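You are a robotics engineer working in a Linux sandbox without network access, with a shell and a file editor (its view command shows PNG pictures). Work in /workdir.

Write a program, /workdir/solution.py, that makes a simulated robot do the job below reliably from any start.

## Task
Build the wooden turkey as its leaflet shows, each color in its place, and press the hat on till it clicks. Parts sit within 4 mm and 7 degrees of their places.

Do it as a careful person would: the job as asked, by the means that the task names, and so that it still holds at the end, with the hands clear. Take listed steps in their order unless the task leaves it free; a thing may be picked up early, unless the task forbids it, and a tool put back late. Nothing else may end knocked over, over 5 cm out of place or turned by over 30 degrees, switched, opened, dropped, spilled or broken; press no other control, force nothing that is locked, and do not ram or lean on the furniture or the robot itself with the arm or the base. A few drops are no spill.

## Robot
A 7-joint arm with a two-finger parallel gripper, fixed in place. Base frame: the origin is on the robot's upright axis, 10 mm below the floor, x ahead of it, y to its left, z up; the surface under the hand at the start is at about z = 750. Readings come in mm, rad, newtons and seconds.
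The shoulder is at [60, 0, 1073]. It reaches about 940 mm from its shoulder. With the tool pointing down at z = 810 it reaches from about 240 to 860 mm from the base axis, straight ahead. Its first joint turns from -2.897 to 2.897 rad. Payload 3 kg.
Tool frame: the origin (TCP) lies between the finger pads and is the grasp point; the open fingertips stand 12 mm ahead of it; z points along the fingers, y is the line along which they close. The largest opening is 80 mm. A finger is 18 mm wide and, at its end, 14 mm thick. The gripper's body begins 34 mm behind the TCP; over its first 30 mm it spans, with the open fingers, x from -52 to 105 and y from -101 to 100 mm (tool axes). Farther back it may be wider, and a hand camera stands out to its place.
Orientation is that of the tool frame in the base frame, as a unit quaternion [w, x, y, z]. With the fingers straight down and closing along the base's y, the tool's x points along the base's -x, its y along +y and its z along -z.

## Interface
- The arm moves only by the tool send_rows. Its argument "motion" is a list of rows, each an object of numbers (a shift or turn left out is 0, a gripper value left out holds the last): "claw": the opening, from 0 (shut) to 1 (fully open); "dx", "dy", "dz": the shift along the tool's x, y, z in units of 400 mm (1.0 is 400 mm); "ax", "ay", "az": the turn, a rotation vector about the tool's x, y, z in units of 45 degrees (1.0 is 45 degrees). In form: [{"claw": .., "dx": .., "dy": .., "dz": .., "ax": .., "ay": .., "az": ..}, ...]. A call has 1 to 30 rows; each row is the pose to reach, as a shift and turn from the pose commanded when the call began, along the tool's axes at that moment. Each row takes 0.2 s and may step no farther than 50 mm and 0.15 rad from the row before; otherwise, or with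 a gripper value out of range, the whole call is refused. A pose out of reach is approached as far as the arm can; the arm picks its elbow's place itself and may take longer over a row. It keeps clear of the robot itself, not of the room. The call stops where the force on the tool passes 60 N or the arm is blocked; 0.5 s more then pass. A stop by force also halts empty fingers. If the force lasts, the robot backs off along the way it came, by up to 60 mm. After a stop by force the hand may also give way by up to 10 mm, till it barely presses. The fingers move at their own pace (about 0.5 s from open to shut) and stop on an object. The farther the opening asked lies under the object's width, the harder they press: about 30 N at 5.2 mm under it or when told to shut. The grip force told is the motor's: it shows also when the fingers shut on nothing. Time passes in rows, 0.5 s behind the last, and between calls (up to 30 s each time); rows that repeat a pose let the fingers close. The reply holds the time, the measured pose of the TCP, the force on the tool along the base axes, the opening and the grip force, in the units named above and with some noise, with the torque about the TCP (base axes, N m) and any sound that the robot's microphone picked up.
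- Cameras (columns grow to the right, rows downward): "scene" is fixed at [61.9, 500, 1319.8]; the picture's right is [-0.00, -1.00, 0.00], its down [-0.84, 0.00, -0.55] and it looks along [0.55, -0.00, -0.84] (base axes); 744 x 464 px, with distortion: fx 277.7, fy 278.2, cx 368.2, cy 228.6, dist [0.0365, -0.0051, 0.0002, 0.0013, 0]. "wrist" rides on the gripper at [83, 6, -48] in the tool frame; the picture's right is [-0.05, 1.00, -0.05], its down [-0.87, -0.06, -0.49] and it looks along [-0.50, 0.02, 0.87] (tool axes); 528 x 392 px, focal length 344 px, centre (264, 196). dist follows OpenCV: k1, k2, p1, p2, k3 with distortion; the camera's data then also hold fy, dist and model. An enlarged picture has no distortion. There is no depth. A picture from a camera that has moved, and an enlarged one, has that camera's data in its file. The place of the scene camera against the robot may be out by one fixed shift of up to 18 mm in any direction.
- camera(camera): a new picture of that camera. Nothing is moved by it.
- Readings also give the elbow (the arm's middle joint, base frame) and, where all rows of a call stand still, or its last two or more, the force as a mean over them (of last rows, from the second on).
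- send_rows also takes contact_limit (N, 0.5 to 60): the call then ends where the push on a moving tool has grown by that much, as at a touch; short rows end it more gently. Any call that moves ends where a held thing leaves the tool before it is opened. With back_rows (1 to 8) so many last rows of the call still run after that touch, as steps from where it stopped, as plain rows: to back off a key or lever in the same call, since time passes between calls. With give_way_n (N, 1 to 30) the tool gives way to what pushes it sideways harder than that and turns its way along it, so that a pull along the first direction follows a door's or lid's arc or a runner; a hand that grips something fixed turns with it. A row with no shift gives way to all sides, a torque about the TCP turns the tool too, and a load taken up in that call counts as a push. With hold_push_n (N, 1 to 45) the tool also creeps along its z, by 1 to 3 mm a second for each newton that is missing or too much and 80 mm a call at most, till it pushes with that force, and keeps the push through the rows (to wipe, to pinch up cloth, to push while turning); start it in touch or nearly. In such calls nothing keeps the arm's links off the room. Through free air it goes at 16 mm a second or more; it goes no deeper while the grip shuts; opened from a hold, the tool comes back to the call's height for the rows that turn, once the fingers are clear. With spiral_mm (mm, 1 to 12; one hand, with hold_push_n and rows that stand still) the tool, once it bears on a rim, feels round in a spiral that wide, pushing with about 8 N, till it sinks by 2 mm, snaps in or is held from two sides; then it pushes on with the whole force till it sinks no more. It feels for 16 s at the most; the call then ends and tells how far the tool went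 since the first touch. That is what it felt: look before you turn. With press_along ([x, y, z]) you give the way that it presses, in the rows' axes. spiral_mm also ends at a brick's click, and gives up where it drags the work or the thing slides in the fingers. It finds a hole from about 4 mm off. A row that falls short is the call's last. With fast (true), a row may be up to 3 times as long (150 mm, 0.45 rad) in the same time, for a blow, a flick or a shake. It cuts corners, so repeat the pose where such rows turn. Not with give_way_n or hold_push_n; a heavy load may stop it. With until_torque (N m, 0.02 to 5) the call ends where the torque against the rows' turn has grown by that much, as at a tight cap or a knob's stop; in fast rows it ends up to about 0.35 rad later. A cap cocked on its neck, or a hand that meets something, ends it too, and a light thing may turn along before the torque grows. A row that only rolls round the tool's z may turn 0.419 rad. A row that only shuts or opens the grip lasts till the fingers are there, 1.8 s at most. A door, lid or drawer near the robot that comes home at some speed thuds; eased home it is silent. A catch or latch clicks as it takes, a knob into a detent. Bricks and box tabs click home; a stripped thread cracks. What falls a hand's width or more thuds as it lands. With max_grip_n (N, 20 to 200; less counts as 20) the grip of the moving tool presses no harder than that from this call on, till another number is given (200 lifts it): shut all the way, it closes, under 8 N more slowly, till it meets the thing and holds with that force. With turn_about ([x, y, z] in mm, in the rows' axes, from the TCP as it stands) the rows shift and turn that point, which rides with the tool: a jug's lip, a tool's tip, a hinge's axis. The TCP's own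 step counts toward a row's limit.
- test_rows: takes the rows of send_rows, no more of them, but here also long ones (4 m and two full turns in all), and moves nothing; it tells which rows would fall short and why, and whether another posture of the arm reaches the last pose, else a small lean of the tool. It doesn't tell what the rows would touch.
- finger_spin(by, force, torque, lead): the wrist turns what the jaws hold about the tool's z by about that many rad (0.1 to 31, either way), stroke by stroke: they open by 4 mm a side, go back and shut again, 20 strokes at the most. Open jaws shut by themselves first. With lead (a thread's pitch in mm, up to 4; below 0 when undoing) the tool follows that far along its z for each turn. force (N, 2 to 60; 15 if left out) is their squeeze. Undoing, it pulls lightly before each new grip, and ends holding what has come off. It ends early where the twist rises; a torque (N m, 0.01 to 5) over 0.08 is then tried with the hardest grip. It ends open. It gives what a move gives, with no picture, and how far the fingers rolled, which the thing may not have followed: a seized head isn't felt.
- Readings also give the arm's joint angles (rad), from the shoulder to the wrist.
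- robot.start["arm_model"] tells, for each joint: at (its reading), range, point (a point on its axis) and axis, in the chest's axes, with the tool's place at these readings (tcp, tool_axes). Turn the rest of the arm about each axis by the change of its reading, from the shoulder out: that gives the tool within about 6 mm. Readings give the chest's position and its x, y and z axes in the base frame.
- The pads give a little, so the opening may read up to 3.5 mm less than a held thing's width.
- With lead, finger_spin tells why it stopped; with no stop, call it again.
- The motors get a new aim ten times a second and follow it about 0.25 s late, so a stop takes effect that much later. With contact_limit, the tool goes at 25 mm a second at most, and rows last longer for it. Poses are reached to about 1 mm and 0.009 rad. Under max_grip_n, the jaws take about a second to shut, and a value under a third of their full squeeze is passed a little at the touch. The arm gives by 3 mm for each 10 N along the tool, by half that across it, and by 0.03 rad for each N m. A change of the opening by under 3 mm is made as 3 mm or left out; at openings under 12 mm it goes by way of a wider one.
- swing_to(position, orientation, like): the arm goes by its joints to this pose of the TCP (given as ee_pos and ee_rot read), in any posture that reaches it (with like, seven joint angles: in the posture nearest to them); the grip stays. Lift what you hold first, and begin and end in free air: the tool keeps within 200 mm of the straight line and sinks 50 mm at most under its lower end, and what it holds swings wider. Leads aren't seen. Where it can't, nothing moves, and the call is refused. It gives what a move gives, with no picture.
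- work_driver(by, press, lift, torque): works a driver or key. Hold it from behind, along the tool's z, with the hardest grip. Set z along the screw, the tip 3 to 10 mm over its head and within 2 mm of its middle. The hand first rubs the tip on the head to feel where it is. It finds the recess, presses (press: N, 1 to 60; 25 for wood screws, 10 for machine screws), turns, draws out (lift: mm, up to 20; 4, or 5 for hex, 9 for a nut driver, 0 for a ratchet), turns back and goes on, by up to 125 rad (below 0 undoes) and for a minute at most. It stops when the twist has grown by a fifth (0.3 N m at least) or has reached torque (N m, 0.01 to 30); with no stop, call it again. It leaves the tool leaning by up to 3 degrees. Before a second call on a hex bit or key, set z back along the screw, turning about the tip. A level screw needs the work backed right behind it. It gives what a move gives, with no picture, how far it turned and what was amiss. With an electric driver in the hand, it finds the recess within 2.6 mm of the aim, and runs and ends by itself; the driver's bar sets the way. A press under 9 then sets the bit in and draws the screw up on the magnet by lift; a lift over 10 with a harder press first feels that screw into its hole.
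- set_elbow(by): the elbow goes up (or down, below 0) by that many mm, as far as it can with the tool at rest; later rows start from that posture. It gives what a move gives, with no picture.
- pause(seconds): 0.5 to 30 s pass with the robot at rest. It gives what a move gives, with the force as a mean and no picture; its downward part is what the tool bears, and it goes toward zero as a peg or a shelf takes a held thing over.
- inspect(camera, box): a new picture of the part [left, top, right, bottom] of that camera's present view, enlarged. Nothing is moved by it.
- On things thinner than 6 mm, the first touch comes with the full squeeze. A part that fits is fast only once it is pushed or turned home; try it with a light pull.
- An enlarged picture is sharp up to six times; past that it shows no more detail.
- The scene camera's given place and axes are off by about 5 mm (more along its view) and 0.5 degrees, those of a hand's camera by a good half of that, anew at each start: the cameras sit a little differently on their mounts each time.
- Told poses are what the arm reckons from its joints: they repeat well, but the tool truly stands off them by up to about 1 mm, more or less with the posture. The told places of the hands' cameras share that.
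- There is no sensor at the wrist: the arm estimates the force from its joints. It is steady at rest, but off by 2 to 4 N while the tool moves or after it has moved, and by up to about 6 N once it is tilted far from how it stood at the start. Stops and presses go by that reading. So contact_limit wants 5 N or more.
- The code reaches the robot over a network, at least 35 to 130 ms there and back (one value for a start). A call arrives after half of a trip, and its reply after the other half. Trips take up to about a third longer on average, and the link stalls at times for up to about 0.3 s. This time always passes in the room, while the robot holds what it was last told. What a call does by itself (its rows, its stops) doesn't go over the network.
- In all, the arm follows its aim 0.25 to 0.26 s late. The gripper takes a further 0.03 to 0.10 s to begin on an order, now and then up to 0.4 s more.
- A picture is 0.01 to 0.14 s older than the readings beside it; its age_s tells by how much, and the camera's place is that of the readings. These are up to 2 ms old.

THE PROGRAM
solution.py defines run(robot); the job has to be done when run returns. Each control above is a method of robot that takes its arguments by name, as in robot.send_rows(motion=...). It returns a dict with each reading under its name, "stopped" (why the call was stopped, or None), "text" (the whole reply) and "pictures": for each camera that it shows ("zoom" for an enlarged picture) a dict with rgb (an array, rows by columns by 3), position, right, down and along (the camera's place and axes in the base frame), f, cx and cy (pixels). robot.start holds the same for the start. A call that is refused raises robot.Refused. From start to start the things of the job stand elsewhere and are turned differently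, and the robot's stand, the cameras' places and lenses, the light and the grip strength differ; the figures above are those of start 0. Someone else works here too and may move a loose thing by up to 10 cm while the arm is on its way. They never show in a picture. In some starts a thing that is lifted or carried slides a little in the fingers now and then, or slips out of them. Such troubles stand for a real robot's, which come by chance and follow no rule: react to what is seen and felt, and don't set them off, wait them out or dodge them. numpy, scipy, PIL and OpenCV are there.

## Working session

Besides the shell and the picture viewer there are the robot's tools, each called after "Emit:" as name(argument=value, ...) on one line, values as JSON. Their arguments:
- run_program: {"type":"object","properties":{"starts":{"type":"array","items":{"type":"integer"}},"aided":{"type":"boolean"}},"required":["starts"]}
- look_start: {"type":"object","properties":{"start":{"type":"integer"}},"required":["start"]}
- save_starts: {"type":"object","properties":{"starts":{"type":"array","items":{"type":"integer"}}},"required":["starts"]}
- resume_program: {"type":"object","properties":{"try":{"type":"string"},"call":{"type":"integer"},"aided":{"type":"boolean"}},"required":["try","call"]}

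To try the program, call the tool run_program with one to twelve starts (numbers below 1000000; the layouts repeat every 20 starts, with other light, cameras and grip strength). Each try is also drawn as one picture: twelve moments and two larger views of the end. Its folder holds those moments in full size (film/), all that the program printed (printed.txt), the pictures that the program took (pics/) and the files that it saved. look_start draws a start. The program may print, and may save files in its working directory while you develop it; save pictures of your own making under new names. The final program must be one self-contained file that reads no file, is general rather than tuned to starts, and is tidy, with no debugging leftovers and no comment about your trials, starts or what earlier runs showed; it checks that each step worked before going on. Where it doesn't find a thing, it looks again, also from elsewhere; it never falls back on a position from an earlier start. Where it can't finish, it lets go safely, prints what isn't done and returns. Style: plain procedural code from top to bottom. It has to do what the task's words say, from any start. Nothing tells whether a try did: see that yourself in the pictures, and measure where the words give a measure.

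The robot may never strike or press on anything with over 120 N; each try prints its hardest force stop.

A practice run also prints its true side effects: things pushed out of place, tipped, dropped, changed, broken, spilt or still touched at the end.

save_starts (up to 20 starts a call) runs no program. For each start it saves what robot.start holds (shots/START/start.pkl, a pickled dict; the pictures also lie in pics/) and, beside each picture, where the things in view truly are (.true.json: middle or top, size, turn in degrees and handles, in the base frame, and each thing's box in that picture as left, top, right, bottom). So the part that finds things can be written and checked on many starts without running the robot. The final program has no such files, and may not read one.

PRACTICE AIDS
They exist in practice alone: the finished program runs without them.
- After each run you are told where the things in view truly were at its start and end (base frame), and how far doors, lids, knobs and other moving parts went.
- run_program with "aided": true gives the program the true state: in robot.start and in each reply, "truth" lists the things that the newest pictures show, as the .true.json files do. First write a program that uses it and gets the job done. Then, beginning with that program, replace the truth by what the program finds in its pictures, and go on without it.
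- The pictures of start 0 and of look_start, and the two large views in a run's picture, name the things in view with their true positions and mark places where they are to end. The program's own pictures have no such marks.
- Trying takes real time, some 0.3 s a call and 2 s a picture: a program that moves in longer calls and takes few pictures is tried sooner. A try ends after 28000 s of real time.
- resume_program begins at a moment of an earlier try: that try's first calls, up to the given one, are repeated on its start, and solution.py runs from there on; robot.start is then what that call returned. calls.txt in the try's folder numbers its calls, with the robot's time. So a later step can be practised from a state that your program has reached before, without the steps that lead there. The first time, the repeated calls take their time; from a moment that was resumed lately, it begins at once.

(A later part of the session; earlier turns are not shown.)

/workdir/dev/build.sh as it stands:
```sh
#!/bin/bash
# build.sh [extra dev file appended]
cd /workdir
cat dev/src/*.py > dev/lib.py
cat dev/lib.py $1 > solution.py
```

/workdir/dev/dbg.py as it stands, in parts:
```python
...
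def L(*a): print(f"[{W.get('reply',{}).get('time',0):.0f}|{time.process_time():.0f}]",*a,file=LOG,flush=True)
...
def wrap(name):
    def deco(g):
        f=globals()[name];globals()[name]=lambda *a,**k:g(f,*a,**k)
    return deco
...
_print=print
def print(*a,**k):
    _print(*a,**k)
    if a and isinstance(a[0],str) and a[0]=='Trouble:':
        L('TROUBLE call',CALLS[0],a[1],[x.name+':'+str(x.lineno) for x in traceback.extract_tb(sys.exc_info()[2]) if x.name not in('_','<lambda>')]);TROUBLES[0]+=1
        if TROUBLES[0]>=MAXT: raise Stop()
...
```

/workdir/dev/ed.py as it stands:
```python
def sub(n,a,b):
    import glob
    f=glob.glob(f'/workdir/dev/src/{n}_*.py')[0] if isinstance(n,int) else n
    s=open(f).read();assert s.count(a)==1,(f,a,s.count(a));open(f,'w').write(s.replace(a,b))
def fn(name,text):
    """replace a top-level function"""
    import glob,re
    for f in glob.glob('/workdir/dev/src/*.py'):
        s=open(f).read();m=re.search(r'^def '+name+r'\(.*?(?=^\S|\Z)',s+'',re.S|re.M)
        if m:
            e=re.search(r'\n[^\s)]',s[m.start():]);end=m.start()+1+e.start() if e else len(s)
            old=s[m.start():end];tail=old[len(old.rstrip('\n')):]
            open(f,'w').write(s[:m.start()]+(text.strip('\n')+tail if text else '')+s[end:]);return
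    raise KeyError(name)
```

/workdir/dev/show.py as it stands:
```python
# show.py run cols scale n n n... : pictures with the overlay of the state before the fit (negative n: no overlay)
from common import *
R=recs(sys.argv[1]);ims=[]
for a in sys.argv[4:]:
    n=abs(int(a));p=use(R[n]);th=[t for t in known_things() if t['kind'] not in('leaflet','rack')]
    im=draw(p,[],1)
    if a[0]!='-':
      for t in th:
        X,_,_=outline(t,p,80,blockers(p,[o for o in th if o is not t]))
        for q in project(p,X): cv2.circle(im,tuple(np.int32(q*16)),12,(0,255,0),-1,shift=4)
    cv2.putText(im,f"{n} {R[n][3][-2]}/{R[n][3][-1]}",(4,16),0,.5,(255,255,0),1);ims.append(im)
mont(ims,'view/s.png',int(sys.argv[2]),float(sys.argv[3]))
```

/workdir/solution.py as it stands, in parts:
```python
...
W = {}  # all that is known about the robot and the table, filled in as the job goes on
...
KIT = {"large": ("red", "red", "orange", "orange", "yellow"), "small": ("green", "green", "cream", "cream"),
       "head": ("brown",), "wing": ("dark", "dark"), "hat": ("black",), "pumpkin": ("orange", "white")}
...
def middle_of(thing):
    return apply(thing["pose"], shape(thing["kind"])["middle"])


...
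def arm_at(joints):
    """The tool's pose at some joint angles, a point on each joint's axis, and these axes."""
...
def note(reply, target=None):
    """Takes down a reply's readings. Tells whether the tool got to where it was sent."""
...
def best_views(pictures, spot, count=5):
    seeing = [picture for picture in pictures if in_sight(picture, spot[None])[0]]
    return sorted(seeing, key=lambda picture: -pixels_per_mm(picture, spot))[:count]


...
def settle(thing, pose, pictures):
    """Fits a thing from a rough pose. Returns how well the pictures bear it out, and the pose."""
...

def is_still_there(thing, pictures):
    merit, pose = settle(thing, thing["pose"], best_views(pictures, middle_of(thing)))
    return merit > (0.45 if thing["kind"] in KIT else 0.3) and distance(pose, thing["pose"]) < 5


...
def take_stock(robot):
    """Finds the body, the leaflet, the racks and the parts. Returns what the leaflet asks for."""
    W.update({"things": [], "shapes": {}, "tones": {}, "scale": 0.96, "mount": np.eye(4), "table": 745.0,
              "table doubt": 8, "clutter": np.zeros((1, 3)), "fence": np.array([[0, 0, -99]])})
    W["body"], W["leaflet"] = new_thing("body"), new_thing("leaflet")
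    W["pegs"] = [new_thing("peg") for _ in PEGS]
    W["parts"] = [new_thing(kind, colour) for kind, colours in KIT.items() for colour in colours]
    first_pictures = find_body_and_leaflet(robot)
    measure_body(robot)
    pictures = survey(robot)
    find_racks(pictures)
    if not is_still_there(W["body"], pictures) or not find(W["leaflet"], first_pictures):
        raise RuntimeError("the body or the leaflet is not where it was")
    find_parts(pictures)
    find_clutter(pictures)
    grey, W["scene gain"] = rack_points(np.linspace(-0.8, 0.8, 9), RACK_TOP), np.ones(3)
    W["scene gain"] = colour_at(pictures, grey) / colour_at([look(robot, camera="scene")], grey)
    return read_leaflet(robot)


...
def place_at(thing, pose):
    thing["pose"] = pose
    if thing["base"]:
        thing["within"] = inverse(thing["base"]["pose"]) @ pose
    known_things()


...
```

```bash
cd /workdir/dev; cat > /tmp/e.py <<'E'
from ed import *
fn('is_still_there','''
def confirmed_pose(thing, pictures):
    """The pose of a thing that is still about where it was, or None."""
    merit, pose = settle(thing, thing["pose"], best_views(pictures, middle_of(thing)))
    return pose if merit > 0.45 else None
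''')
sub(4,'''if not is_still_there(W["body"], pictures) or''','''if confirmed_pose(W["body"], pictures) is None or''')
sub(6,'''            merit, pose = settle(thing, thing["pose"], best_views(pictures, middle_of(thing)))
            place_at(thing, pose if merit > 0.45 else None)
''','''            place_at(thing, confirmed_pose(thing, pictures))
''')
E
PYTHONPATH=$PYTHONPATH:. python /tmp/e.py; cd ..; cat >> dev/dbg.py <<'E'
@wrap('calibrate')
def _(f,*a):
    r=f(*a);L('CAL',round(float(r),2));return r
E
cat > dev/drop.py <<'E'

MAXT=14;DROPPED=set()
def drop(robot,where):
    mode=int(round(robot.start['ee_pos'][0]*10))%2 if MODE is None else MODE
    k=W['held']['kind']
    if where==mode and k not in DROPPED and k in KINDS:
        DROPPED.add(k);L('DROP',k);_print('drop',k,mode);robot.send_rows(motion=[{'claw':(W['opening']+8)/80}]*2);note(robot.send_rows(motion=[{'claw':0.}]*2))
@wrap('fetch')
def _(f,robot,m):
    f(robot,m);drop(robot,0)
@wrap('line_up')
def _(f,robot,m,*a):
    if m['base'] and m['base']['kind']!='holder': drop(robot,1)
    return f(robot,m,*a)
MODE=0;KINDS=KIT
E
dev/build.sh dev/dbg.py; cat dev/drop.py >> solution.py
```

```text
(no output)
```

Emit:
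run_program(starts=[98,95], aided=true)

```text
start 98: the program ran to its end; ended at 2176 s after 1520 calls; force stops 0; side effects: none; picture: runs/033_start98/film.png
truly, at the start (base frame, mm): turkey body middle [494.0, 272.0, 780.0], turned -64.0 degrees; large red feather middle [287.0, 535.0, 799.0], turned -57.0 degrees; large orange feather middle [438.0, 487.0, 799.0], turned -57.0 degrees; large yellow feather middle [348.0, 624.0, 799.0], turned -57.0 degrees; large red feather middle [333.0, 466.0, 799.0], turned -57.0 degrees; large orange feather middle [393.0, 555.0, 799.0], turned -57.0 degrees; small cream feather middle [697.0, 63.0, 781.0], turned -58.0 degrees; small green feather middle [740.0, -7.0, 781.0], turned 122.0 degrees; small green feather middle [653.0, 133.0, 781.0], turned -58.0 degrees; small cream feather middle [568.0, -83.0, 781.0], turned -58.0 degrees; turkey wing middle [183.0, 501.0, 772.0], turned -57.0 degrees; turkey wing middle [590.0, 47.0, 772.0], turned -58.0 degrees; turkey head middle [641.0, -128.0, 750.0], turned -95.0 degrees; white pumpkin middle [643.0, 34.0, 756.0], turned 166.0 degrees; orange pumpkin middle [240.0, 405.0, 756.0], turned 178.0 degrees; turkey hat middle [492.0, -52.0, 751.0], turned 18.0 degrees
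truly, at the end (base frame, mm): turkey body middle [494.0, 272.0, 780.0], turned -64.0 degrees; large red feather middle [558.0, 253.0, 858.0], turned 116.0 degrees; large orange feather middle [518.0, 333.0, 858.0], turned 116.0 degrees; large yellow feather middle [539.0, 294.0, 867.0], turned 116.0 degrees; large red feather middle [503.0, 364.0, 831.0], turned -64.0 degrees; large orange feather middle [572.0, 222.0, 831.0], turned 116.0 degrees; small cream feather middle [492.0, 328.0, 832.0], turned -64.0 degrees; small green feather middle [506.0, 299.0, 847.0], turned -64.0 degrees; small green feather middle [523.0, 265.0, 847.0], turned 116.0 degrees; small cream feather middle [538.0, 236.0, 832.0], turned -64.0 degrees; turkey wing middle [458.0, 326.0, 803.0], turned 116.0 degrees; turkey wing middle [516.0, 209.0, 803.0], turned -64.0 degrees; turkey head middle [483.0, 266.0, 853.0], turned -64.0 degrees; white pumpkin middle [419.0, 325.0, 769.0], turned 153.0 degrees; orange pumpkin middle [491.0, 179.0, 769.0], turned -6.0 degrees; turkey hat middle [487.0, 268.0, 904.0], turned 54.0 degrees
royro cggc wo 0.939
drop large 0
Trouble: the red large slipped out of the fingers
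drop small 0
Trouble: the cream small slipped out of the fingers
drop wing 0
Trouble: the dark wing slipped out of the fingers
Trouble: the fingers missed the brown head
drop head 0
Trouble: the brown head slipped out of the fingers
drop hat 0
Trouble: the black hat slipped out of the fingers
drop pumpkin 0
Trouble: the white pumpkin slipped out of the fingers
The turkey is built.

start 95: the program ran to its end; ended at 2065 s after 1412 calls; force stops 0; side effects: none; picture: runs/033_start95/film.png
truly, at the start (base frame, mm): turkey body middle [479.0, 166.0, 789.0], turned 51.0 degrees; large orange feather middle [336.0, 375.0, 809.0], turned -54.0 degrees; large orange feather middle [392.0, 468.0, 809.0], turned -54.0 degrees; large yellow feather middle [343.0, 535.0, 809.0], turned -54.0 degrees; large red feather middle [286.0, 443.0, 809.0], turned -54.0 degrees; large red feather middle [441.0, 400.0, 809.0], turned -54.0 degrees; small cream feather middle [628.0, -241.0, 790.0], turned -59.0 degrees; small green feather middle [791.0, -100.0, 790.0], turned -55.0 degrees; small green feather middle [630.0, -80.0, 790.0], turned 140.0 degrees; small cream feather middle [742.0, -33.0, 790.0], turned 126.0 degrees; turkey wing middle [165.0, 396.0, 781.0], turned 123.0 degrees; turkey wing middle [692.0, 34.0, 781.0], turned -54.0 degrees; turkey head middle [693.0, -47.0, 761.0], turned 162.0 degrees; white pumpkin middle [754.0, -164.0, 765.0], turned -165.0 degrees; orange pumpkin middle [252.0, 284.0, 765.0], turned -42.0 degrees; turkey hat middle [690.0, -206.0, 760.0], turned -28.0 degrees
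truly, at the end (base frame, mm): turkey body middle [480.0, 166.0, 789.0], turned 51.0 degrees; large orange feather middle [392.0, 133.0, 841.0], turned -129.0 degrees; large orange feather middle [413.0, 161.0, 868.0], turned 51.0 degrees; large yellow feather middle [440.0, 198.0, 878.0], turned -129.0 degrees; large red feather middle [470.0, 232.0, 868.0], turned -129.0 degrees; large red feather middle [491.0, 259.0, 841.0], turned -129.0 degrees; small cream feather middle [429.0, 139.0, 842.0], turned 51.0 degrees; small green feather middle [449.0, 165.0, 857.0], turned -129.0 degrees; small green feather middle [474.0, 196.0, 857.0], turned 51.0 degrees; small cream feather middle [494.0, 221.0, 842.0], turned 51.0 degrees; turkey wing middle [527.0, 213.0, 813.0], turned -129.0 degrees; turkey wing middle [446.0, 109.0, 813.0], turned -129.0 degrees; turkey head middle [490.0, 158.0, 864.0], turned 49.0 degrees; white pumpkin middle [464.0, 74.0, 779.0], turned -25.0 degrees; orange pumpkin middle [566.0, 202.0, 779.0], turned -111.0 degrees; turkey hat middle [486.0, 161.0, 915.0], turned 148.0 degrees
ooyrr cggc wo 0.955
drop large 0
Trouble: the orange large slipped out of the fingers
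drop small 0
Trouble: the cream small slipped out of the fingers
drop wing 0
Trouble: the dark wing slipped out of the fingers
drop head 0
Trouble: the brown head slipped out of the fingers
drop hat 0
Trouble: the black hat slipped out of the fingers
drop pumpkin 0
Trouble: the white pumpkin slipped out of the fingers
The turkey is built.
```

```bash
cd /workdir; for r in 033_start98 033_start95; do awk '/DROP/{n=4} n>0 && /DROP|\] find|FETCH|set_in False|lower short/{print; if(/FETCH/) n-=2}' runs/$r/log.txt | cut -d' ' -f2- | sed 's/array//; s/call [0-9]* //' | cut -c1-90; echo; done; grep -B5 'TROUBLE.*missed' runs/033_start98/log.txt | cut -c1-170; grep -h CAL runs/033*/log.txt
```

```text
DROP large
find large red 0.77 (([335., 466., 799.]), 2)
FETCH red large cost 0.5 w 5.6 tilt 0 to body
FETCH orange large cost 0.5 w 5.6 tilt 0 to body
DROP small
find small cream 0.61 (([696.,  62., 782.]), 0)
FETCH cream small cost 2.6 w 31.9 tilt 33 to body
FETCH cream small cost 3.1 w 32.2 tilt 34 to body
DROP wing
find wing dark 0.6 (([184., 500., 772.]), 1)
FETCH dark wing cost 1.8 w 33.2 tilt 16 to body
FETCH dark wing cost 1.9 w 33.2 tilt 16 to body
DROP head
find head brown 0.65 (([ 632., -152.,  743.]), 83)
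FETCH brown head cost 4.2 w 35.4 tilt 33 to holder
FETCH brown head cost 0.6 w 33.8 tilt 10 to body
DROP hat
find hat black 0.69 (([492., -53., 751.]), 0)
FETCH black hat cost 0.0 w 23.2 tilt 0 to head
FETCH white pumpkin cost 3.4 w 5.7 tilt 16 to peg
DROP pumpkin
find pumpkin white 0.74 (([642.,  33., 757.]), 1)
FETCH white pumpkin cost 3.4 w 5.7 tilt 16 to peg
FETCH orange pumpkin cost 3.5 w 6.2 tilt 16 to peg

DROP large
find large orange 0.76 (([336., 377., 811.]), 3)
FETCH orange large cost 6.6 w 44.3 tilt 34 to body
FETCH orange large cost 6.0 w 44.3 tilt 34 to body
DROP small
find small cream 0.59 (([ 628., -241.,  792.]), 1)
FETCH cream small cost 2.7 w 32.7 tilt 44 to body
FETCH cream small cost 2.7 w 32.5 tilt 11 to body
DROP wing
find wing dark 0.66 (([199., 351., 752.]), 90)
FETCH dark wing cost 2.9 w 34.7 tilt 39 to body
FETCH dark wing cost 10.2 w 34.2 tilt 2 to holder
DROP head
find head brown 0.83 (([701., -44., 761.]), 82)
FETCH brown head cost 4.5 w 21.5 tilt 13 to holder
FETCH brown head cost 0.6 w 34.3 tilt 10 to body
DROP hat
find hat black 0.66 (([ 691., -205.,  761.]), 1)
FETCH black hat cost 0.0 w 23.8 tilt 0 to head
FETCH white pumpkin cost 3.3 w 5.6 tilt 16 to peg
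DROP pumpkin
find pumpkin white 0.7 (([ 755., -162.,  767.]), 1)
FETCH white pumpkin cost 3.3 w 5.6 tilt 16 to peg
  lower short 11.5
  lower short 11.5
  lower short 11.5
  lower short 11.6
FETCH orange pumpkin cost 3.5 w 5.5 tilt 16 to peg

[1246|139] ADV call 893
[1262|140] EXAMINE brown head 252 [0.87, 0.87, 0.87, 0.87] [ 0.   0.1 -0.1 -0.  -0.9  0. ] at [ 639.6 -129.3  750.4] lean 92.5
[1283|150] FETCH call 911 brown head cost 8.1 w 19.2 tilt 27 to holder
[1290|150]   follow brown head [256] [0.8, 0.8] [ 0.  -0.1  0.6 -0.1 -0.  -0. ] 
[1293|150]   follow brown head [257] [0.81, 0.81] [-0.   0.4  0.2  0.1  0.   0. ] 
[1298|150] TROUBLE call 921 the fingers missed the brown head ['run:1897', 'build:1852', 'advance:1784', 'fetch:1534']
[39|4] CAL 0.96
[39|4] CAL 0.35
[44|9] CAL 0.92
[44|10] CAL 0.37
```

```bash
cd /workdir; grep -B9 -A12 -m1 'lower short 11.5' runs/033_start95/log.txt | cut -d' ' -f2- | cut -c1-130; grep -h -A14 'PUT.*pumpkin' runs/02[56]*/log.txt runs/033*/log.txt | grep 'set_in' | cut -d' ' -f4- ; grep -c 'lower short' runs/02[67]*/log.txt runs/032*/log.txt | tr '\n' ' '; python dev/show.py 033_start98 3 0.8 251 257 -284
```

```text
  follow white pumpkin [373] [0.86, 0.86] [-0.8 -0.1 -0.2 -0.4  0.6 -0.8] 
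  follow white pumpkin [374] [0.82, 0.82] [ 0.1 -0.1  0.2  0.1  0.6  0.3] 
  hold 375 [0.44, 0.46, 0.44, 0.34] [ 0. -0.  0.  0.  0. -0.] w 5.4 
PUT call 1339 white pumpkin cost 3.3 to peg
  hold 376 [0.76, 0.77, 0.77, 0.57] [-0.4  0.6  0.4  0.6  0.5  0.2] w 5.4 
  follow body [376] [0.74, 0.74] [ 0.2  0.  -0.5  0.   0.   0. ] 
  hold 377 [0.62, 0.64, 0.63, 0.36] [-0.2 -0.8 -0.1 -0.7  0.5 -0. ] w 5.4 
  follow body [376, 377] [0.8, 0.8] [ 0.1  0.   0.   0.   0.  -0.1] 
   mv [ 0.   0.5 12.5] F [ 0.8 -0.4  1.4] stopped in row 17: the force on the tool changed by as much as was ask 
  lower short 11.5
   mv [-0.3 -0.3 12.5] F [ 0.5 -0.3  1.7] stopped in row 6: the force on the tool changed by as much as was aske 
  lower short 11.5
   mv [ 0.4 -0.1 12.4] F [-1.  -1.4  1.5] stopped in row 7: the force on the tool changed by as much as was aske 
  lower short 11.5
   mv [-0.5 -0.1 12.6] F [-0.5 -0.6  2.7] stopped in row 6: the force on the tool changed by as much as was aske 
  lower short 11.6
   mv [ 0.3 -0.3  2.1] F [ 0.2 -1.   1.6] stopped in row 14: the force on the tool changed by as much as was ask 
  set_in True [-2.1 -1.1  1.1] true-est [-0.5  0.8  1.3] tilt 0 0.9
  release F [ 0.2 -1.   1.6]
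ADV call 1362
EXAMINE orange pumpkin 380 [0.86, 0.86, 0.86, 0.51, 0.61] [ 0.5 -0.1  0.6 -0.4 -0.3  0.4] at [251.  285.7 765.8] lean 0.4
FETCH call 1373 orange pumpkin cost 3.5 w 5.5 tilt 16 to peg
set_in True [0.5 0.3 0.9] true-est [ 0.1  0.1 -0. ] tilt 1 0.1
set_in True [ 0.2 -0.3  0.5] true-est [ 0.3  0.1 -0.8] tilt 1 0.6
set_in True [-0.4  0.2  0.5] true-est [-0.3 -0.6  0.2] tilt 1 0.6
set_in True [-0.4 -0.4  0.9] true-est [ 0.4 -0.2 -0.4] tilt 1 0.3
set_in True [ 0.4 -0.1  0.1] true-est [-0.  -0.7  0.3] tilt 0 0.3
set_in True [ 0.7 -0.2  0.9] true-est [ 0.2 -0.2  0.6] tilt 1 1.6
set_in True [ 0.2 -0.   0.7] true-est [ 0.5 -0.5 -0.1] tilt 1 0.1
set_in True [ 0.  -0.1  0.4] true-est [ 0.5 -0.3 -0.5] tilt 1 0.4
set_in True [ 0.3 -0.3  0.6] true-est [ 0.2 -0.3 -1.7] tilt 1 0.1
set_in True [0.  0.4 0.9] true-est [ 0.4 -0.5 -1.7] tilt 1 0.6
set_in True [-2.1 -1.1  1.1] true-est [-0.5  0.8  1.3] tilt 0 0.9
set_in True [0.2 0.7 1.2] true-est [-0.7  0.3  1.4] tilt 0 0.3
set_in True [-0.5 -0.   1.1] true-est [ 0.   0.8 -0.4] tilt 1 0.1
set_in True [-0.6  0.   0.3] true-est [-0.9 -0.4  0.2] tilt 1 0.3
runs/026_start60/log.txt:0 runs/026_start62/log.txt:0 runs/026_start64/log.txt:0 runs/026_start70/log.txt:0 runs/027_start81/log.txt:0 runs/027_start87/log.txt:0 runs/027_start88/log.txt:0 runs/027_start89/log.txt:0 runs/027_start90/log.txt:0 runs/027_start91/log.txt:0 runs/032_start93/log.txt:0 runs/032_start94/log.txt:0 runs/032_start95/log.txt:0 runs/032_start96/log.txt:2 runs/032_start97/log.txt:1 runs/032_start98/log.txt:0 
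```

View /workdir/view/s.png

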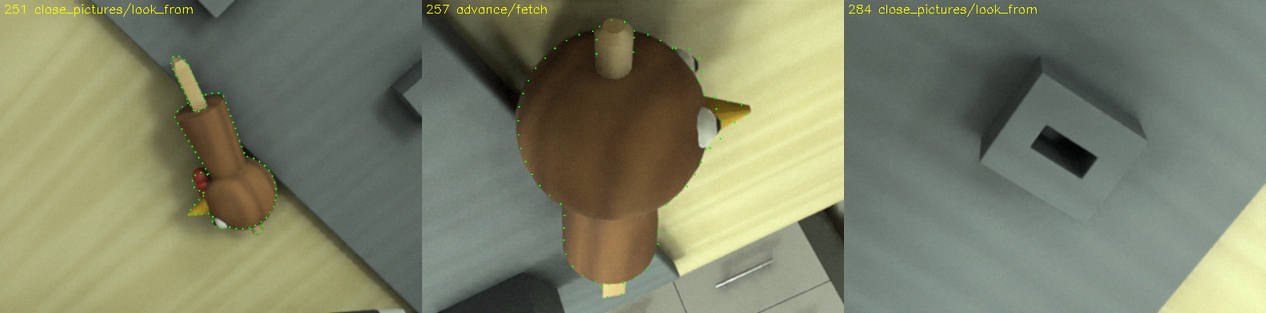

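```bash
cd /workdir; sed -i "s/L('TROUBLE call',CALLS\[0\],a\[1\],/L('TROUBLE call',CALLS[0],a[1],W['opening'],/" dev/dbg.py; cat >> dev/drop.py <<'E'
@wrap('swing')
def _(f,robot,goal,joints,*a):
    if W['held'] and W['held']['kind'] not in DROPPED and mode_of(robot)==2:
        b=W['joints']*.55+joints*.45;f(robot,arm_at(b)[0],b);drop(robot,2)
    return f(robot,goal,joints,*a)
def mode_of(robot): return MODE or (1 if W['bearing']>30 else 2)
MODE=None
E
sed -i "s/    mode=int(round.*/    mode=mode_of(robot)/" dev/drop.py; dev/build.sh dev/dbg.py; cat dev/drop.py >> solution.py
```

```text
(no output)
```

Emit:
run_program(starts=[91,81], aided=true)

```text
start 91: the program ran to its end; ended at 1569 s after 1244 calls; force stops 0; side effects: none; picture: runs/034_start91/film.png
truly, at the start (base frame, mm): turkey body middle [389.0, 383.0, 782.0], turned -86.0 degrees; large red feather middle [323.0, 655.0, 803.0], turned -41.0 degrees; large orange feather middle [259.0, 711.0, 803.0], turned -41.0 degrees; large yellow feather middle [224.0, 605.0, 803.0], turned -41.0 degrees; large red feather middle [159.0, 662.0, 803.0], turned -41.0 degrees; large orange feather middle [194.0, 767.0, 803.0], turned -41.0 degrees; small green feather middle [747.0, 248.0, 784.0], turned 136.0 degrees; small cream feather middle [649.0, 81.0, 784.0], turned -19.0 degrees; small green feather middle [584.0, 355.0, 784.0], turned 142.0 degrees; small cream feather middle [60.0, 575.0, 784.0], turned 125.0 degrees; turkey wing middle [683.0, 316.0, 774.0], turned 146.0 degrees; turkey wing middle [590.0, 255.0, 774.0], turned -34.0 degrees; turkey head middle [717.0, 239.0, 752.0], turned -169.0 degrees; orange pumpkin middle [160.0, 479.0, 758.0], turned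 -10.0 degrees; white pumpkin middle [533.0, 112.0, 758.0], turned -20.0 degrees; turkey hat middle [546.0, 215.0, 753.0], turned -5.0 degrees
truly, at the end (base frame, mm): turkey body middle [382.0, 381.0, 782.0], turned -82.0 degrees; large red feather middle [428.0, 671.0, 735.0], turned -115.0 degrees; large orange feather middle [443.0, 307.0, 836.0], turned 98.0 degrees; large yellow feather middle [222.0, 603.0, 803.0], turned -41.0 degrees; small green feather middle [747.0, 248.0, 784.0], turned 136.0 degrees; small cream feather middle [649.0, 81.0, 784.0], turned -19.0 degrees; small green feather middle [584.0, 355.0, 784.0], turned 142.0 degrees; small cream feather middle [60.0, 574.0, 784.0], turned 125.0 degrees; turkey wing middle [683.0, 316.0, 774.0], turned 146.0 degrees; turkey wing middle [590.0, 255.0, 774.0], turned -34.0 degrees; turkey head middle [717.0, 239.0, 752.0], turned -169.0 degrees; white pumpkin middle [533.0, 112.0, 758.0], turned -20.0 degrees; turkey hat middle [546.0, 215.0, 753.0], turned -5.0 degrees; turkey leaflet middle [615.0, 671.0, 865.0], turned -40.0 degrees; large feather rack middle [183.0, 624.0, 744.0], turned -41.0 degrees
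royro gcgc ow 0.977
drop large 1
Trouble: the red large slipped out of the fingers
Trouble: the red large slipped out of the fingers
Trouble: no way was found to bring a red large to its place
Trouble: no way was found to bring a red large to its place
Trouble: no way was found to bring a red large to its place
Trouble: no way was found to bring a red large to its place
Trouble: no way was found to bring a red large to its place
Trouble: no way was found to bring a red large to its place
Trouble: no way was found to bring a red large to its place
Trouble: no way was found to bring a red large to its place
Trouble: no way was found to bring a red large to its place
Trouble: no way was found to bring a red large to its place
Trouble: no way was found to bring a red large to its place
Trouble: no way was found to bring a red large to its place

start 81: the program ran to its end; ended at 1584 s after 1218 calls; force stops 0; side effects: none; picture: runs/034_start81/film.png
truly, at the start (base frame, mm): turkey body middle [559.0, 131.0, 788.0], turned -159.0 degrees; large red feather middle [410.0, 484.0, 809.0], turned -70.0 degrees; large orange feather middle [523.0, 479.0, 809.0], turned -70.0 degrees; large yellow feather middle [493.0, 560.0, 809.0], turned -70.0 degrees; large red feather middle [553.0, 398.0, 809.0], turned -70.0 degrees; large orange feather middle [440.0, 402.0, 809.0], turned -70.0 degrees; small green feather middle [626.0, 38.0, 790.0], turned 130.0 degrees; small cream feather middle [674.0, -63.0, 790.0], turned -62.0 degrees; small green feather middle [539.0, -216.0, 790.0], turned 134.0 degrees; small cream feather middle [270.0, 490.0, 790.0], turned 108.0 degrees; turkey wing middle [543.0, -75.0, 780.0], turned 131.0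 degrees; turkey wing middle [721.0, -117.0, 780.0], turned -54.0 degrees; turkey head middle [584.0, -17.0, 760.0], turned -6.0 degrees; orange pumpkin middle [334.0, 320.0, 764.0], turned -102.0 degrees; white pumpkin middle [528.0, -135.0, 764.0], turned 147.0 degrees; turkey hat middle [445.0, -221.0, 759.0], turned 55.0 degrees
truly, at the end (base frame, mm): turkey body middle [559.0, 131.0, 788.0], turned -159.0 degrees; large yellow feather middle [493.0, 560.0, 809.0], turned -70.0 degrees; large red feather middle [628.0, 330.0, 756.0], turned -101.0 degrees; large orange feather middle [500.0, 55.0, 843.0], turned 21.0 degrees; small cream feather middle [674.0, -63.0, 790.0], turned -62.0 degrees; small green feather middle [539.0, -216.0, 790.0], turned 134.0 degrees; small cream feather middle [270.0, 490.0, 790.0], turned 108.0 degrees; turkey wing middle [543.0, -75.0, 780.0], turned 131.0 degrees; turkey head middle [584.0, -17.0, 760.0], turned -6.0 degrees; orange pumpkin middle [334.0, 320.0, 764.0], turned -102.0 degrees; white pumpkin middle [528.0, -135.0, 764.0], turned 147.0 degrees; turkey hat middle [445.0, -221.0, 759.0], turned 55.0 degrees; turkey leaflet middle [847.0, 179.0, 871.0], turned -74.0 degrees; large feather rack middle [414.0, 439.0, 750.0], turned -70.0 degrees; small feather rack middle [573.0, -116.0, 750.0], turned -62.0 degrees
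royro gcgc ow 0.989
drop large 2
Trouble: the red large slipped out of the fingers
Trouble: the red large is not where it was
Trouble: no way was found to bring a red large to its place
Trouble: the red large is not where it was
Trouble: no way was found to bring a red large to its place
Trouble: no way was found to bring a red large to its place
Trouble: the red large is not where it was
Trouble: no way was found to bring a red large to its place
Trouble: the red large is not where it was
Trouble: the red large is not where it was
Trouble: no way was found to bring a red large to its place
Trouble: the red large is not where it was
Trouble: the red large is not where it was
Trouble: the red large is not where it was
```

```bash
cd /workdir; for r in 034_start91 034_start81; do awk '/DROP/{n=1} n' runs/$r/log.txt | grep -v 'follow\|BODY\|  mv .*None\|ADV' | head -34 | cut -d' ' -f2- | sed 's/array//; s/: the force on.*//; s/.run:[0-9]*., .build:[0-9]*., //' | cut -c1-140; echo; done
```

```text
DROP large
TROUBLE call 114 the red large slipped out of the fingers 0.0 ['advance:1786', 'put:1707', 'drop:2034', 'note:685']
find large red 0.66 (([448., 543., 735.]), 90)
EXAMINE red large 60 [0.87, 0.87, 0.87, 0.04] [-0.1  0.6  0.4  0.4  0.1  1. ] at [157.2 659.7 803.5] lean 0.1
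FETCH call 192 red large cost 0.8 w 5.9 tilt 15 to body
  hold 63 [0.91, 0.91, 0.91, 0.91] [-0.4  0.4  0.1  0.1  0.2  0.5] w 5.9 
PUT call 205 red large cost 0.8 to body
  hold 64 [0.91, 0.91, 0.91, 0.91] [ 0.  0.  0. -0. -0.  0.] w 5.9 
  hold 65 [0.9, 0.9, 0.9, 0.9] [ 0.  0.  0. -0. -0.  0.] w 5.9 
  hold 66 [0.93, 0.93, 0.93, 0.93] [0. 0. 0. 0. 0. 0.] w 5.9 
  set_in True [ 0.5  0.1 -0.2] true-est [-0.2 -0.2  0.4] tilt 48 48.1
  release F [-0.6  1.1  1. ]
EXAMINE orange large 69 [0.84, 0.84, 0.84, 0.07] [0.2 1.  0.8 0.3 0.2 1.4] at [256.6 708.8 803.5] lean 0.1
FETCH call 229 orange large cost 0.7 w 5.9 tilt 15 to body
  hold 72 [0.88, 0.85, 0.85, 0.86] [ 0.1  0.3  0.   0.2 -0.   0.2] w 5.9 
PUT call 242 orange large cost 0.7 to body
  hold 73 [0.91, 0.91, 0.91, 0.9] [ 0. -0.  0.  0.  0.  0.] w 5.9 
  hold 74 [0.91, 0.91, 0.91, 0.91] [0. 0. 0. 0. 0. 0.] w 5.9 
  hold 75 [0.93, 0.93, 0.93, 0.86] [-0.3 -0.8 -0.  -0.3  0.2  0.4] w 5.9 
  set_in True [ 0.1 -0.3 -0.9] true-est [ 0.1 -0.  -0.1] tilt 48 47.8
  release F [-1.  -0.6 -0.1]
EXAMINE orange large 78 [0.84, 0.84, 0.84, 0.04] [ 0.6  0.4 -0.3 -0.  -0.   1.4] at [192.  764.8 803.2] lean 0.1
FETCH call 265 orange large cost 0.1 w 5.9 tilt 0 to body
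  hold 81 [0.88, 0.88, 0.88, 0.87] [-0.2  0.2  0.1  0.   0.1  0.3] w 5.9 
PUT call 278 orange large cost 0.1 to body
  hold 82 [0.88, 0.89, 0.89, 0.89] [-0.  0.  0. -0.  0. -0.] w 5.9 
  hold 83 [0.89, 0.89, 0.89, 0.88] [ 0. -0.  0. -0.  0. -0.] w 5.9 
  hold 84 [0.91, 0.88, 0.9, 0.89] [ 0. -0.  0. -0.  0. -0.] w 5.9 
  set_in True [ 0.5 -0.5 -0.1] true-est [-0.3 -0.2  1.2] tilt 24 24.0
  release F [-0.6 -0.3  2.4]
EXAMINE red large 87 [0.8, 0.8, 0.0, 0.8] [ 0.4  0.7  0.   0.  -0.  -0. ] at [448.  542.8 735.4] lean 90.1
FETCH call 314 red large cost 7.4 w 44.7 tilt 35 to holder
  hold 93 [0.79, 0.79, 0.79, 0.72] [ 0.6 -0.2 -0.5  0.2 -0.2  0.5] w 43.7 
PUT call 329 red large cost 7.4 to holder

DROP large
TROUBLE call 111 the red large slipped out of the fingers 0.0 ['advance:1786', 'put:1699', 'travel:772', 'drop:2034', 'note:685']
find large red 0.33 (([643., 330., 739.]), 95)
EXAMINE red large 59 [0.78, 0.53, 0.78, 0.04] [-0.3  0.3  0.1  0.2 -0.1 -0. ] at [410.7 484.5 810.2] lean 1.4
FETCH call 188 red large cost 1.4 w 5.9 tilt 15 to body
  hold 62 [0.92, 0.92, 0.92, 0.92] [ 0.1  0.1  0.1  0.  -0.   0. ] w 5.9 
PUT call 201 red large cost 1.4 to body
  hold 63 [0.92, 0.92, 0.92, 0.92] [-0.  0.  0. -0. -0. -0.] w 5.9 
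  hold 64 [0.92, 0.92, 0.92, 0.92] [-0.  0.  0. -0. -0. -0.] w 5.9 
  hold 65 [0.92, 0.92, 0.92, 0.91] [-0.  0.  0. -0. -0. -0.] w 5.9 
  set_in True [ 0.1  0.7 -0.9] true-est [ 1.   0.1 -0.1] tilt 48 47.7
  release F [ 0.5  1.5 -0.5]
EXAMINE orange large 68 [0.67, 0.67, 0.67, 0.02] [ 0.2 -0.1 -0.1 -0.1 -0.4 -0.4] at [440.8 402.7 810.4] lean 1.3
FETCH call 223 orange large cost 2.6 w 5.9 tilt 45 to body
  hold 71 [0.93, 0.93, 0.93, 0.93] [-0.2  0.2 -0.2  0.1  0.1 -0.1] w 5.9 
PUT call 236 orange large cost 2.6 to body
  hold 72 [0.86, 0.82, 0.79, 0.85] [ 0.  0. -0. -0. -0. -0.] w 5.9 
  hold 73 [0.89, 0.87, 0.86, 0.88] [ 0.  0.  0. -0. -0. -0.] w 5.9 
   mv [-0.7 -0.4  1.1] F [-1.6 -0.3  2.4] stopped in row 24
  hold 74 [0.93, 0.93, 0.95, 0.91] [ 0.  0. -0. -0. -0. -0.] w 5.9 
  set_in True [0.2 0.2 0.4] true-est [-0.1 -0.4  2.1] tilt 48 48.1
  release F [-0.2  0.6 -0.1]
EXAMINE orange large 77 [0.7, 0.7, 0.7, 0.04] [-0.5  0.3  0.3  0.1  0.1  0.9] at [523.2 479.6 810.5] lean 1.3
FETCH call 258 orange large cost 0.1 w 5.9 tilt 0 to body
  hold 80 [0.91, 0.91, 0.91, 0.88] [-0.  -0.   0.   0.   0.   0.3] w 5.9 
PUT call 271 orange large cost 0.1 to body
  hold 81 [0.92, 0.92, 0.92, 0.91] [-0.  0.  0. -0. -0. -0.] w 5.9 
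  hold 82 [0.91, 0.91, 0.91, 0.92] [ 0.  0.  0. -0. -0. -0.] w 5.9 
  hold 83 [0.91, 0.91, 0.94, 0.9] [ 0.  0.  0. -0. -0. -0.] w 5.9 
  set_in True [ 0.  -0.5  0.1] true-est [1.1 0.6 1.2] tilt 24 23.9
  release F [1.  0.8 2.3]
TROUBLE call 294 the red large is not where it was 14.0 ['advance:1778', 'examine:1509']
find large red 0.35 (([643., 329., 740.]), 94)
EXAMINE red large 111 [0.3, 0.3, 0.02, 0.29] [ -4.3  -3.1  -2.1  -4.2   1.9 -13.8] at [643.7 326.6 740.8] lean 90.0
```

```bash
cd /workdir; grep -A40 'PUT call 329' runs/034_start91/log.txt | grep -v 'follow [ro]\|BODY\|ADV' | head -22 | cut -d' ' -f2- | sed 's/array//; s/: the force on.*//; s/.run:[0-9]*., .build:[0-9]*., //' | cut -c1-170; python dev/show.py 034_start81 3 0.8 85 86 87; cp view/s.png view/s1.png;  python dev/show.py 034_start91 3 0.8 93 94 95 $(grep EXAMINE runs/034_start91/log.txt | tail -1 | awk '{print $5-2,$5-1,$5}'); python - <<'E'
import cv2,numpy as np
cv2.imwrite('view/s.png',np.vstack([cv2.imread('view/s1.png'),cv2.imread('view/s.png')]))
E
```

```text
PUT call 329 red large cost 7.4 to holder
TROUBLE call 331 the red large slipped out of the fingers 0.0 ['advance:1786', 'put:1699', 'travel:772', 'swing:743', 'note:685']
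   mv [-0.6  1.3 -0.1] F [ 0.3 -0.6  0.4] None 
  follow body [112, 113, 114, 115] [0.87, 0.87] [ 0.   0.   0.1  0.  -0.   0. ] 
find large red 0.61 (([428., 670., 736.]), 90)
EXAMINE red large 118 [0.83, 0.83, 0.04, 0.83] [-0.3 -0.8  0.6 -0.  -0.1 -0. ] at [427.7 670.6 735.4] lean 90.0
TROUBLE call 408 no way was found to bring a red large to its place 12.9 ['advance:1779', 'next_move:1761']
  follow body [137, 138, 139, 140] [0.87, 0.87] [-0.1  0.2 -0.2  0.  -0.  -0.1] 
EXAMINE red large 143 [0.83, 0.83, 0.07, 0.83] [-0.  -0.4  0.5 -0.  -0.1 -0. ] at [427.7 670.5 735.4] lean 90.0
TROUBLE call 484 no way was found to bring a red large to its place 12.9 ['advance:1779', 'next_move:1761']
  follow body [162, 163, 164, 165] [0.87, 0.87] [-0.1  0.1  0.1  0.   0.   0. ] 
EXAMINE red large 168 [0.84, 0.84, 0.06, 0.84] [ 0.1 -0.6  0.2 -0.  -0.1 -0. ] at [427.9 670.5 735.5] lean 90.0
TROUBLE call 560 no way was found to bring a red large to its place 12.9 ['advance:1779', 'next_move:1761']
  follow body [187, 188, 189, 190] [0.88, 0.88] [ 0.1  0.  -0.2 -0.   0.  -0.1] 
EXAMINE red large 193 [0.84, 0.84, 0.05, 0.84] [-0.4 -1.   0.3 -0.  -0.2 -0. ] at [427.8 670.6 735.5] lean 90.0
TROUBLE call 636 no way was found to bring a red large to its place 12.9 ['advance:1779', 'next_move:1761']
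   mv [-1.5  0.7 -0.2] F [-0.1 -0.9 -1.2] None 
```

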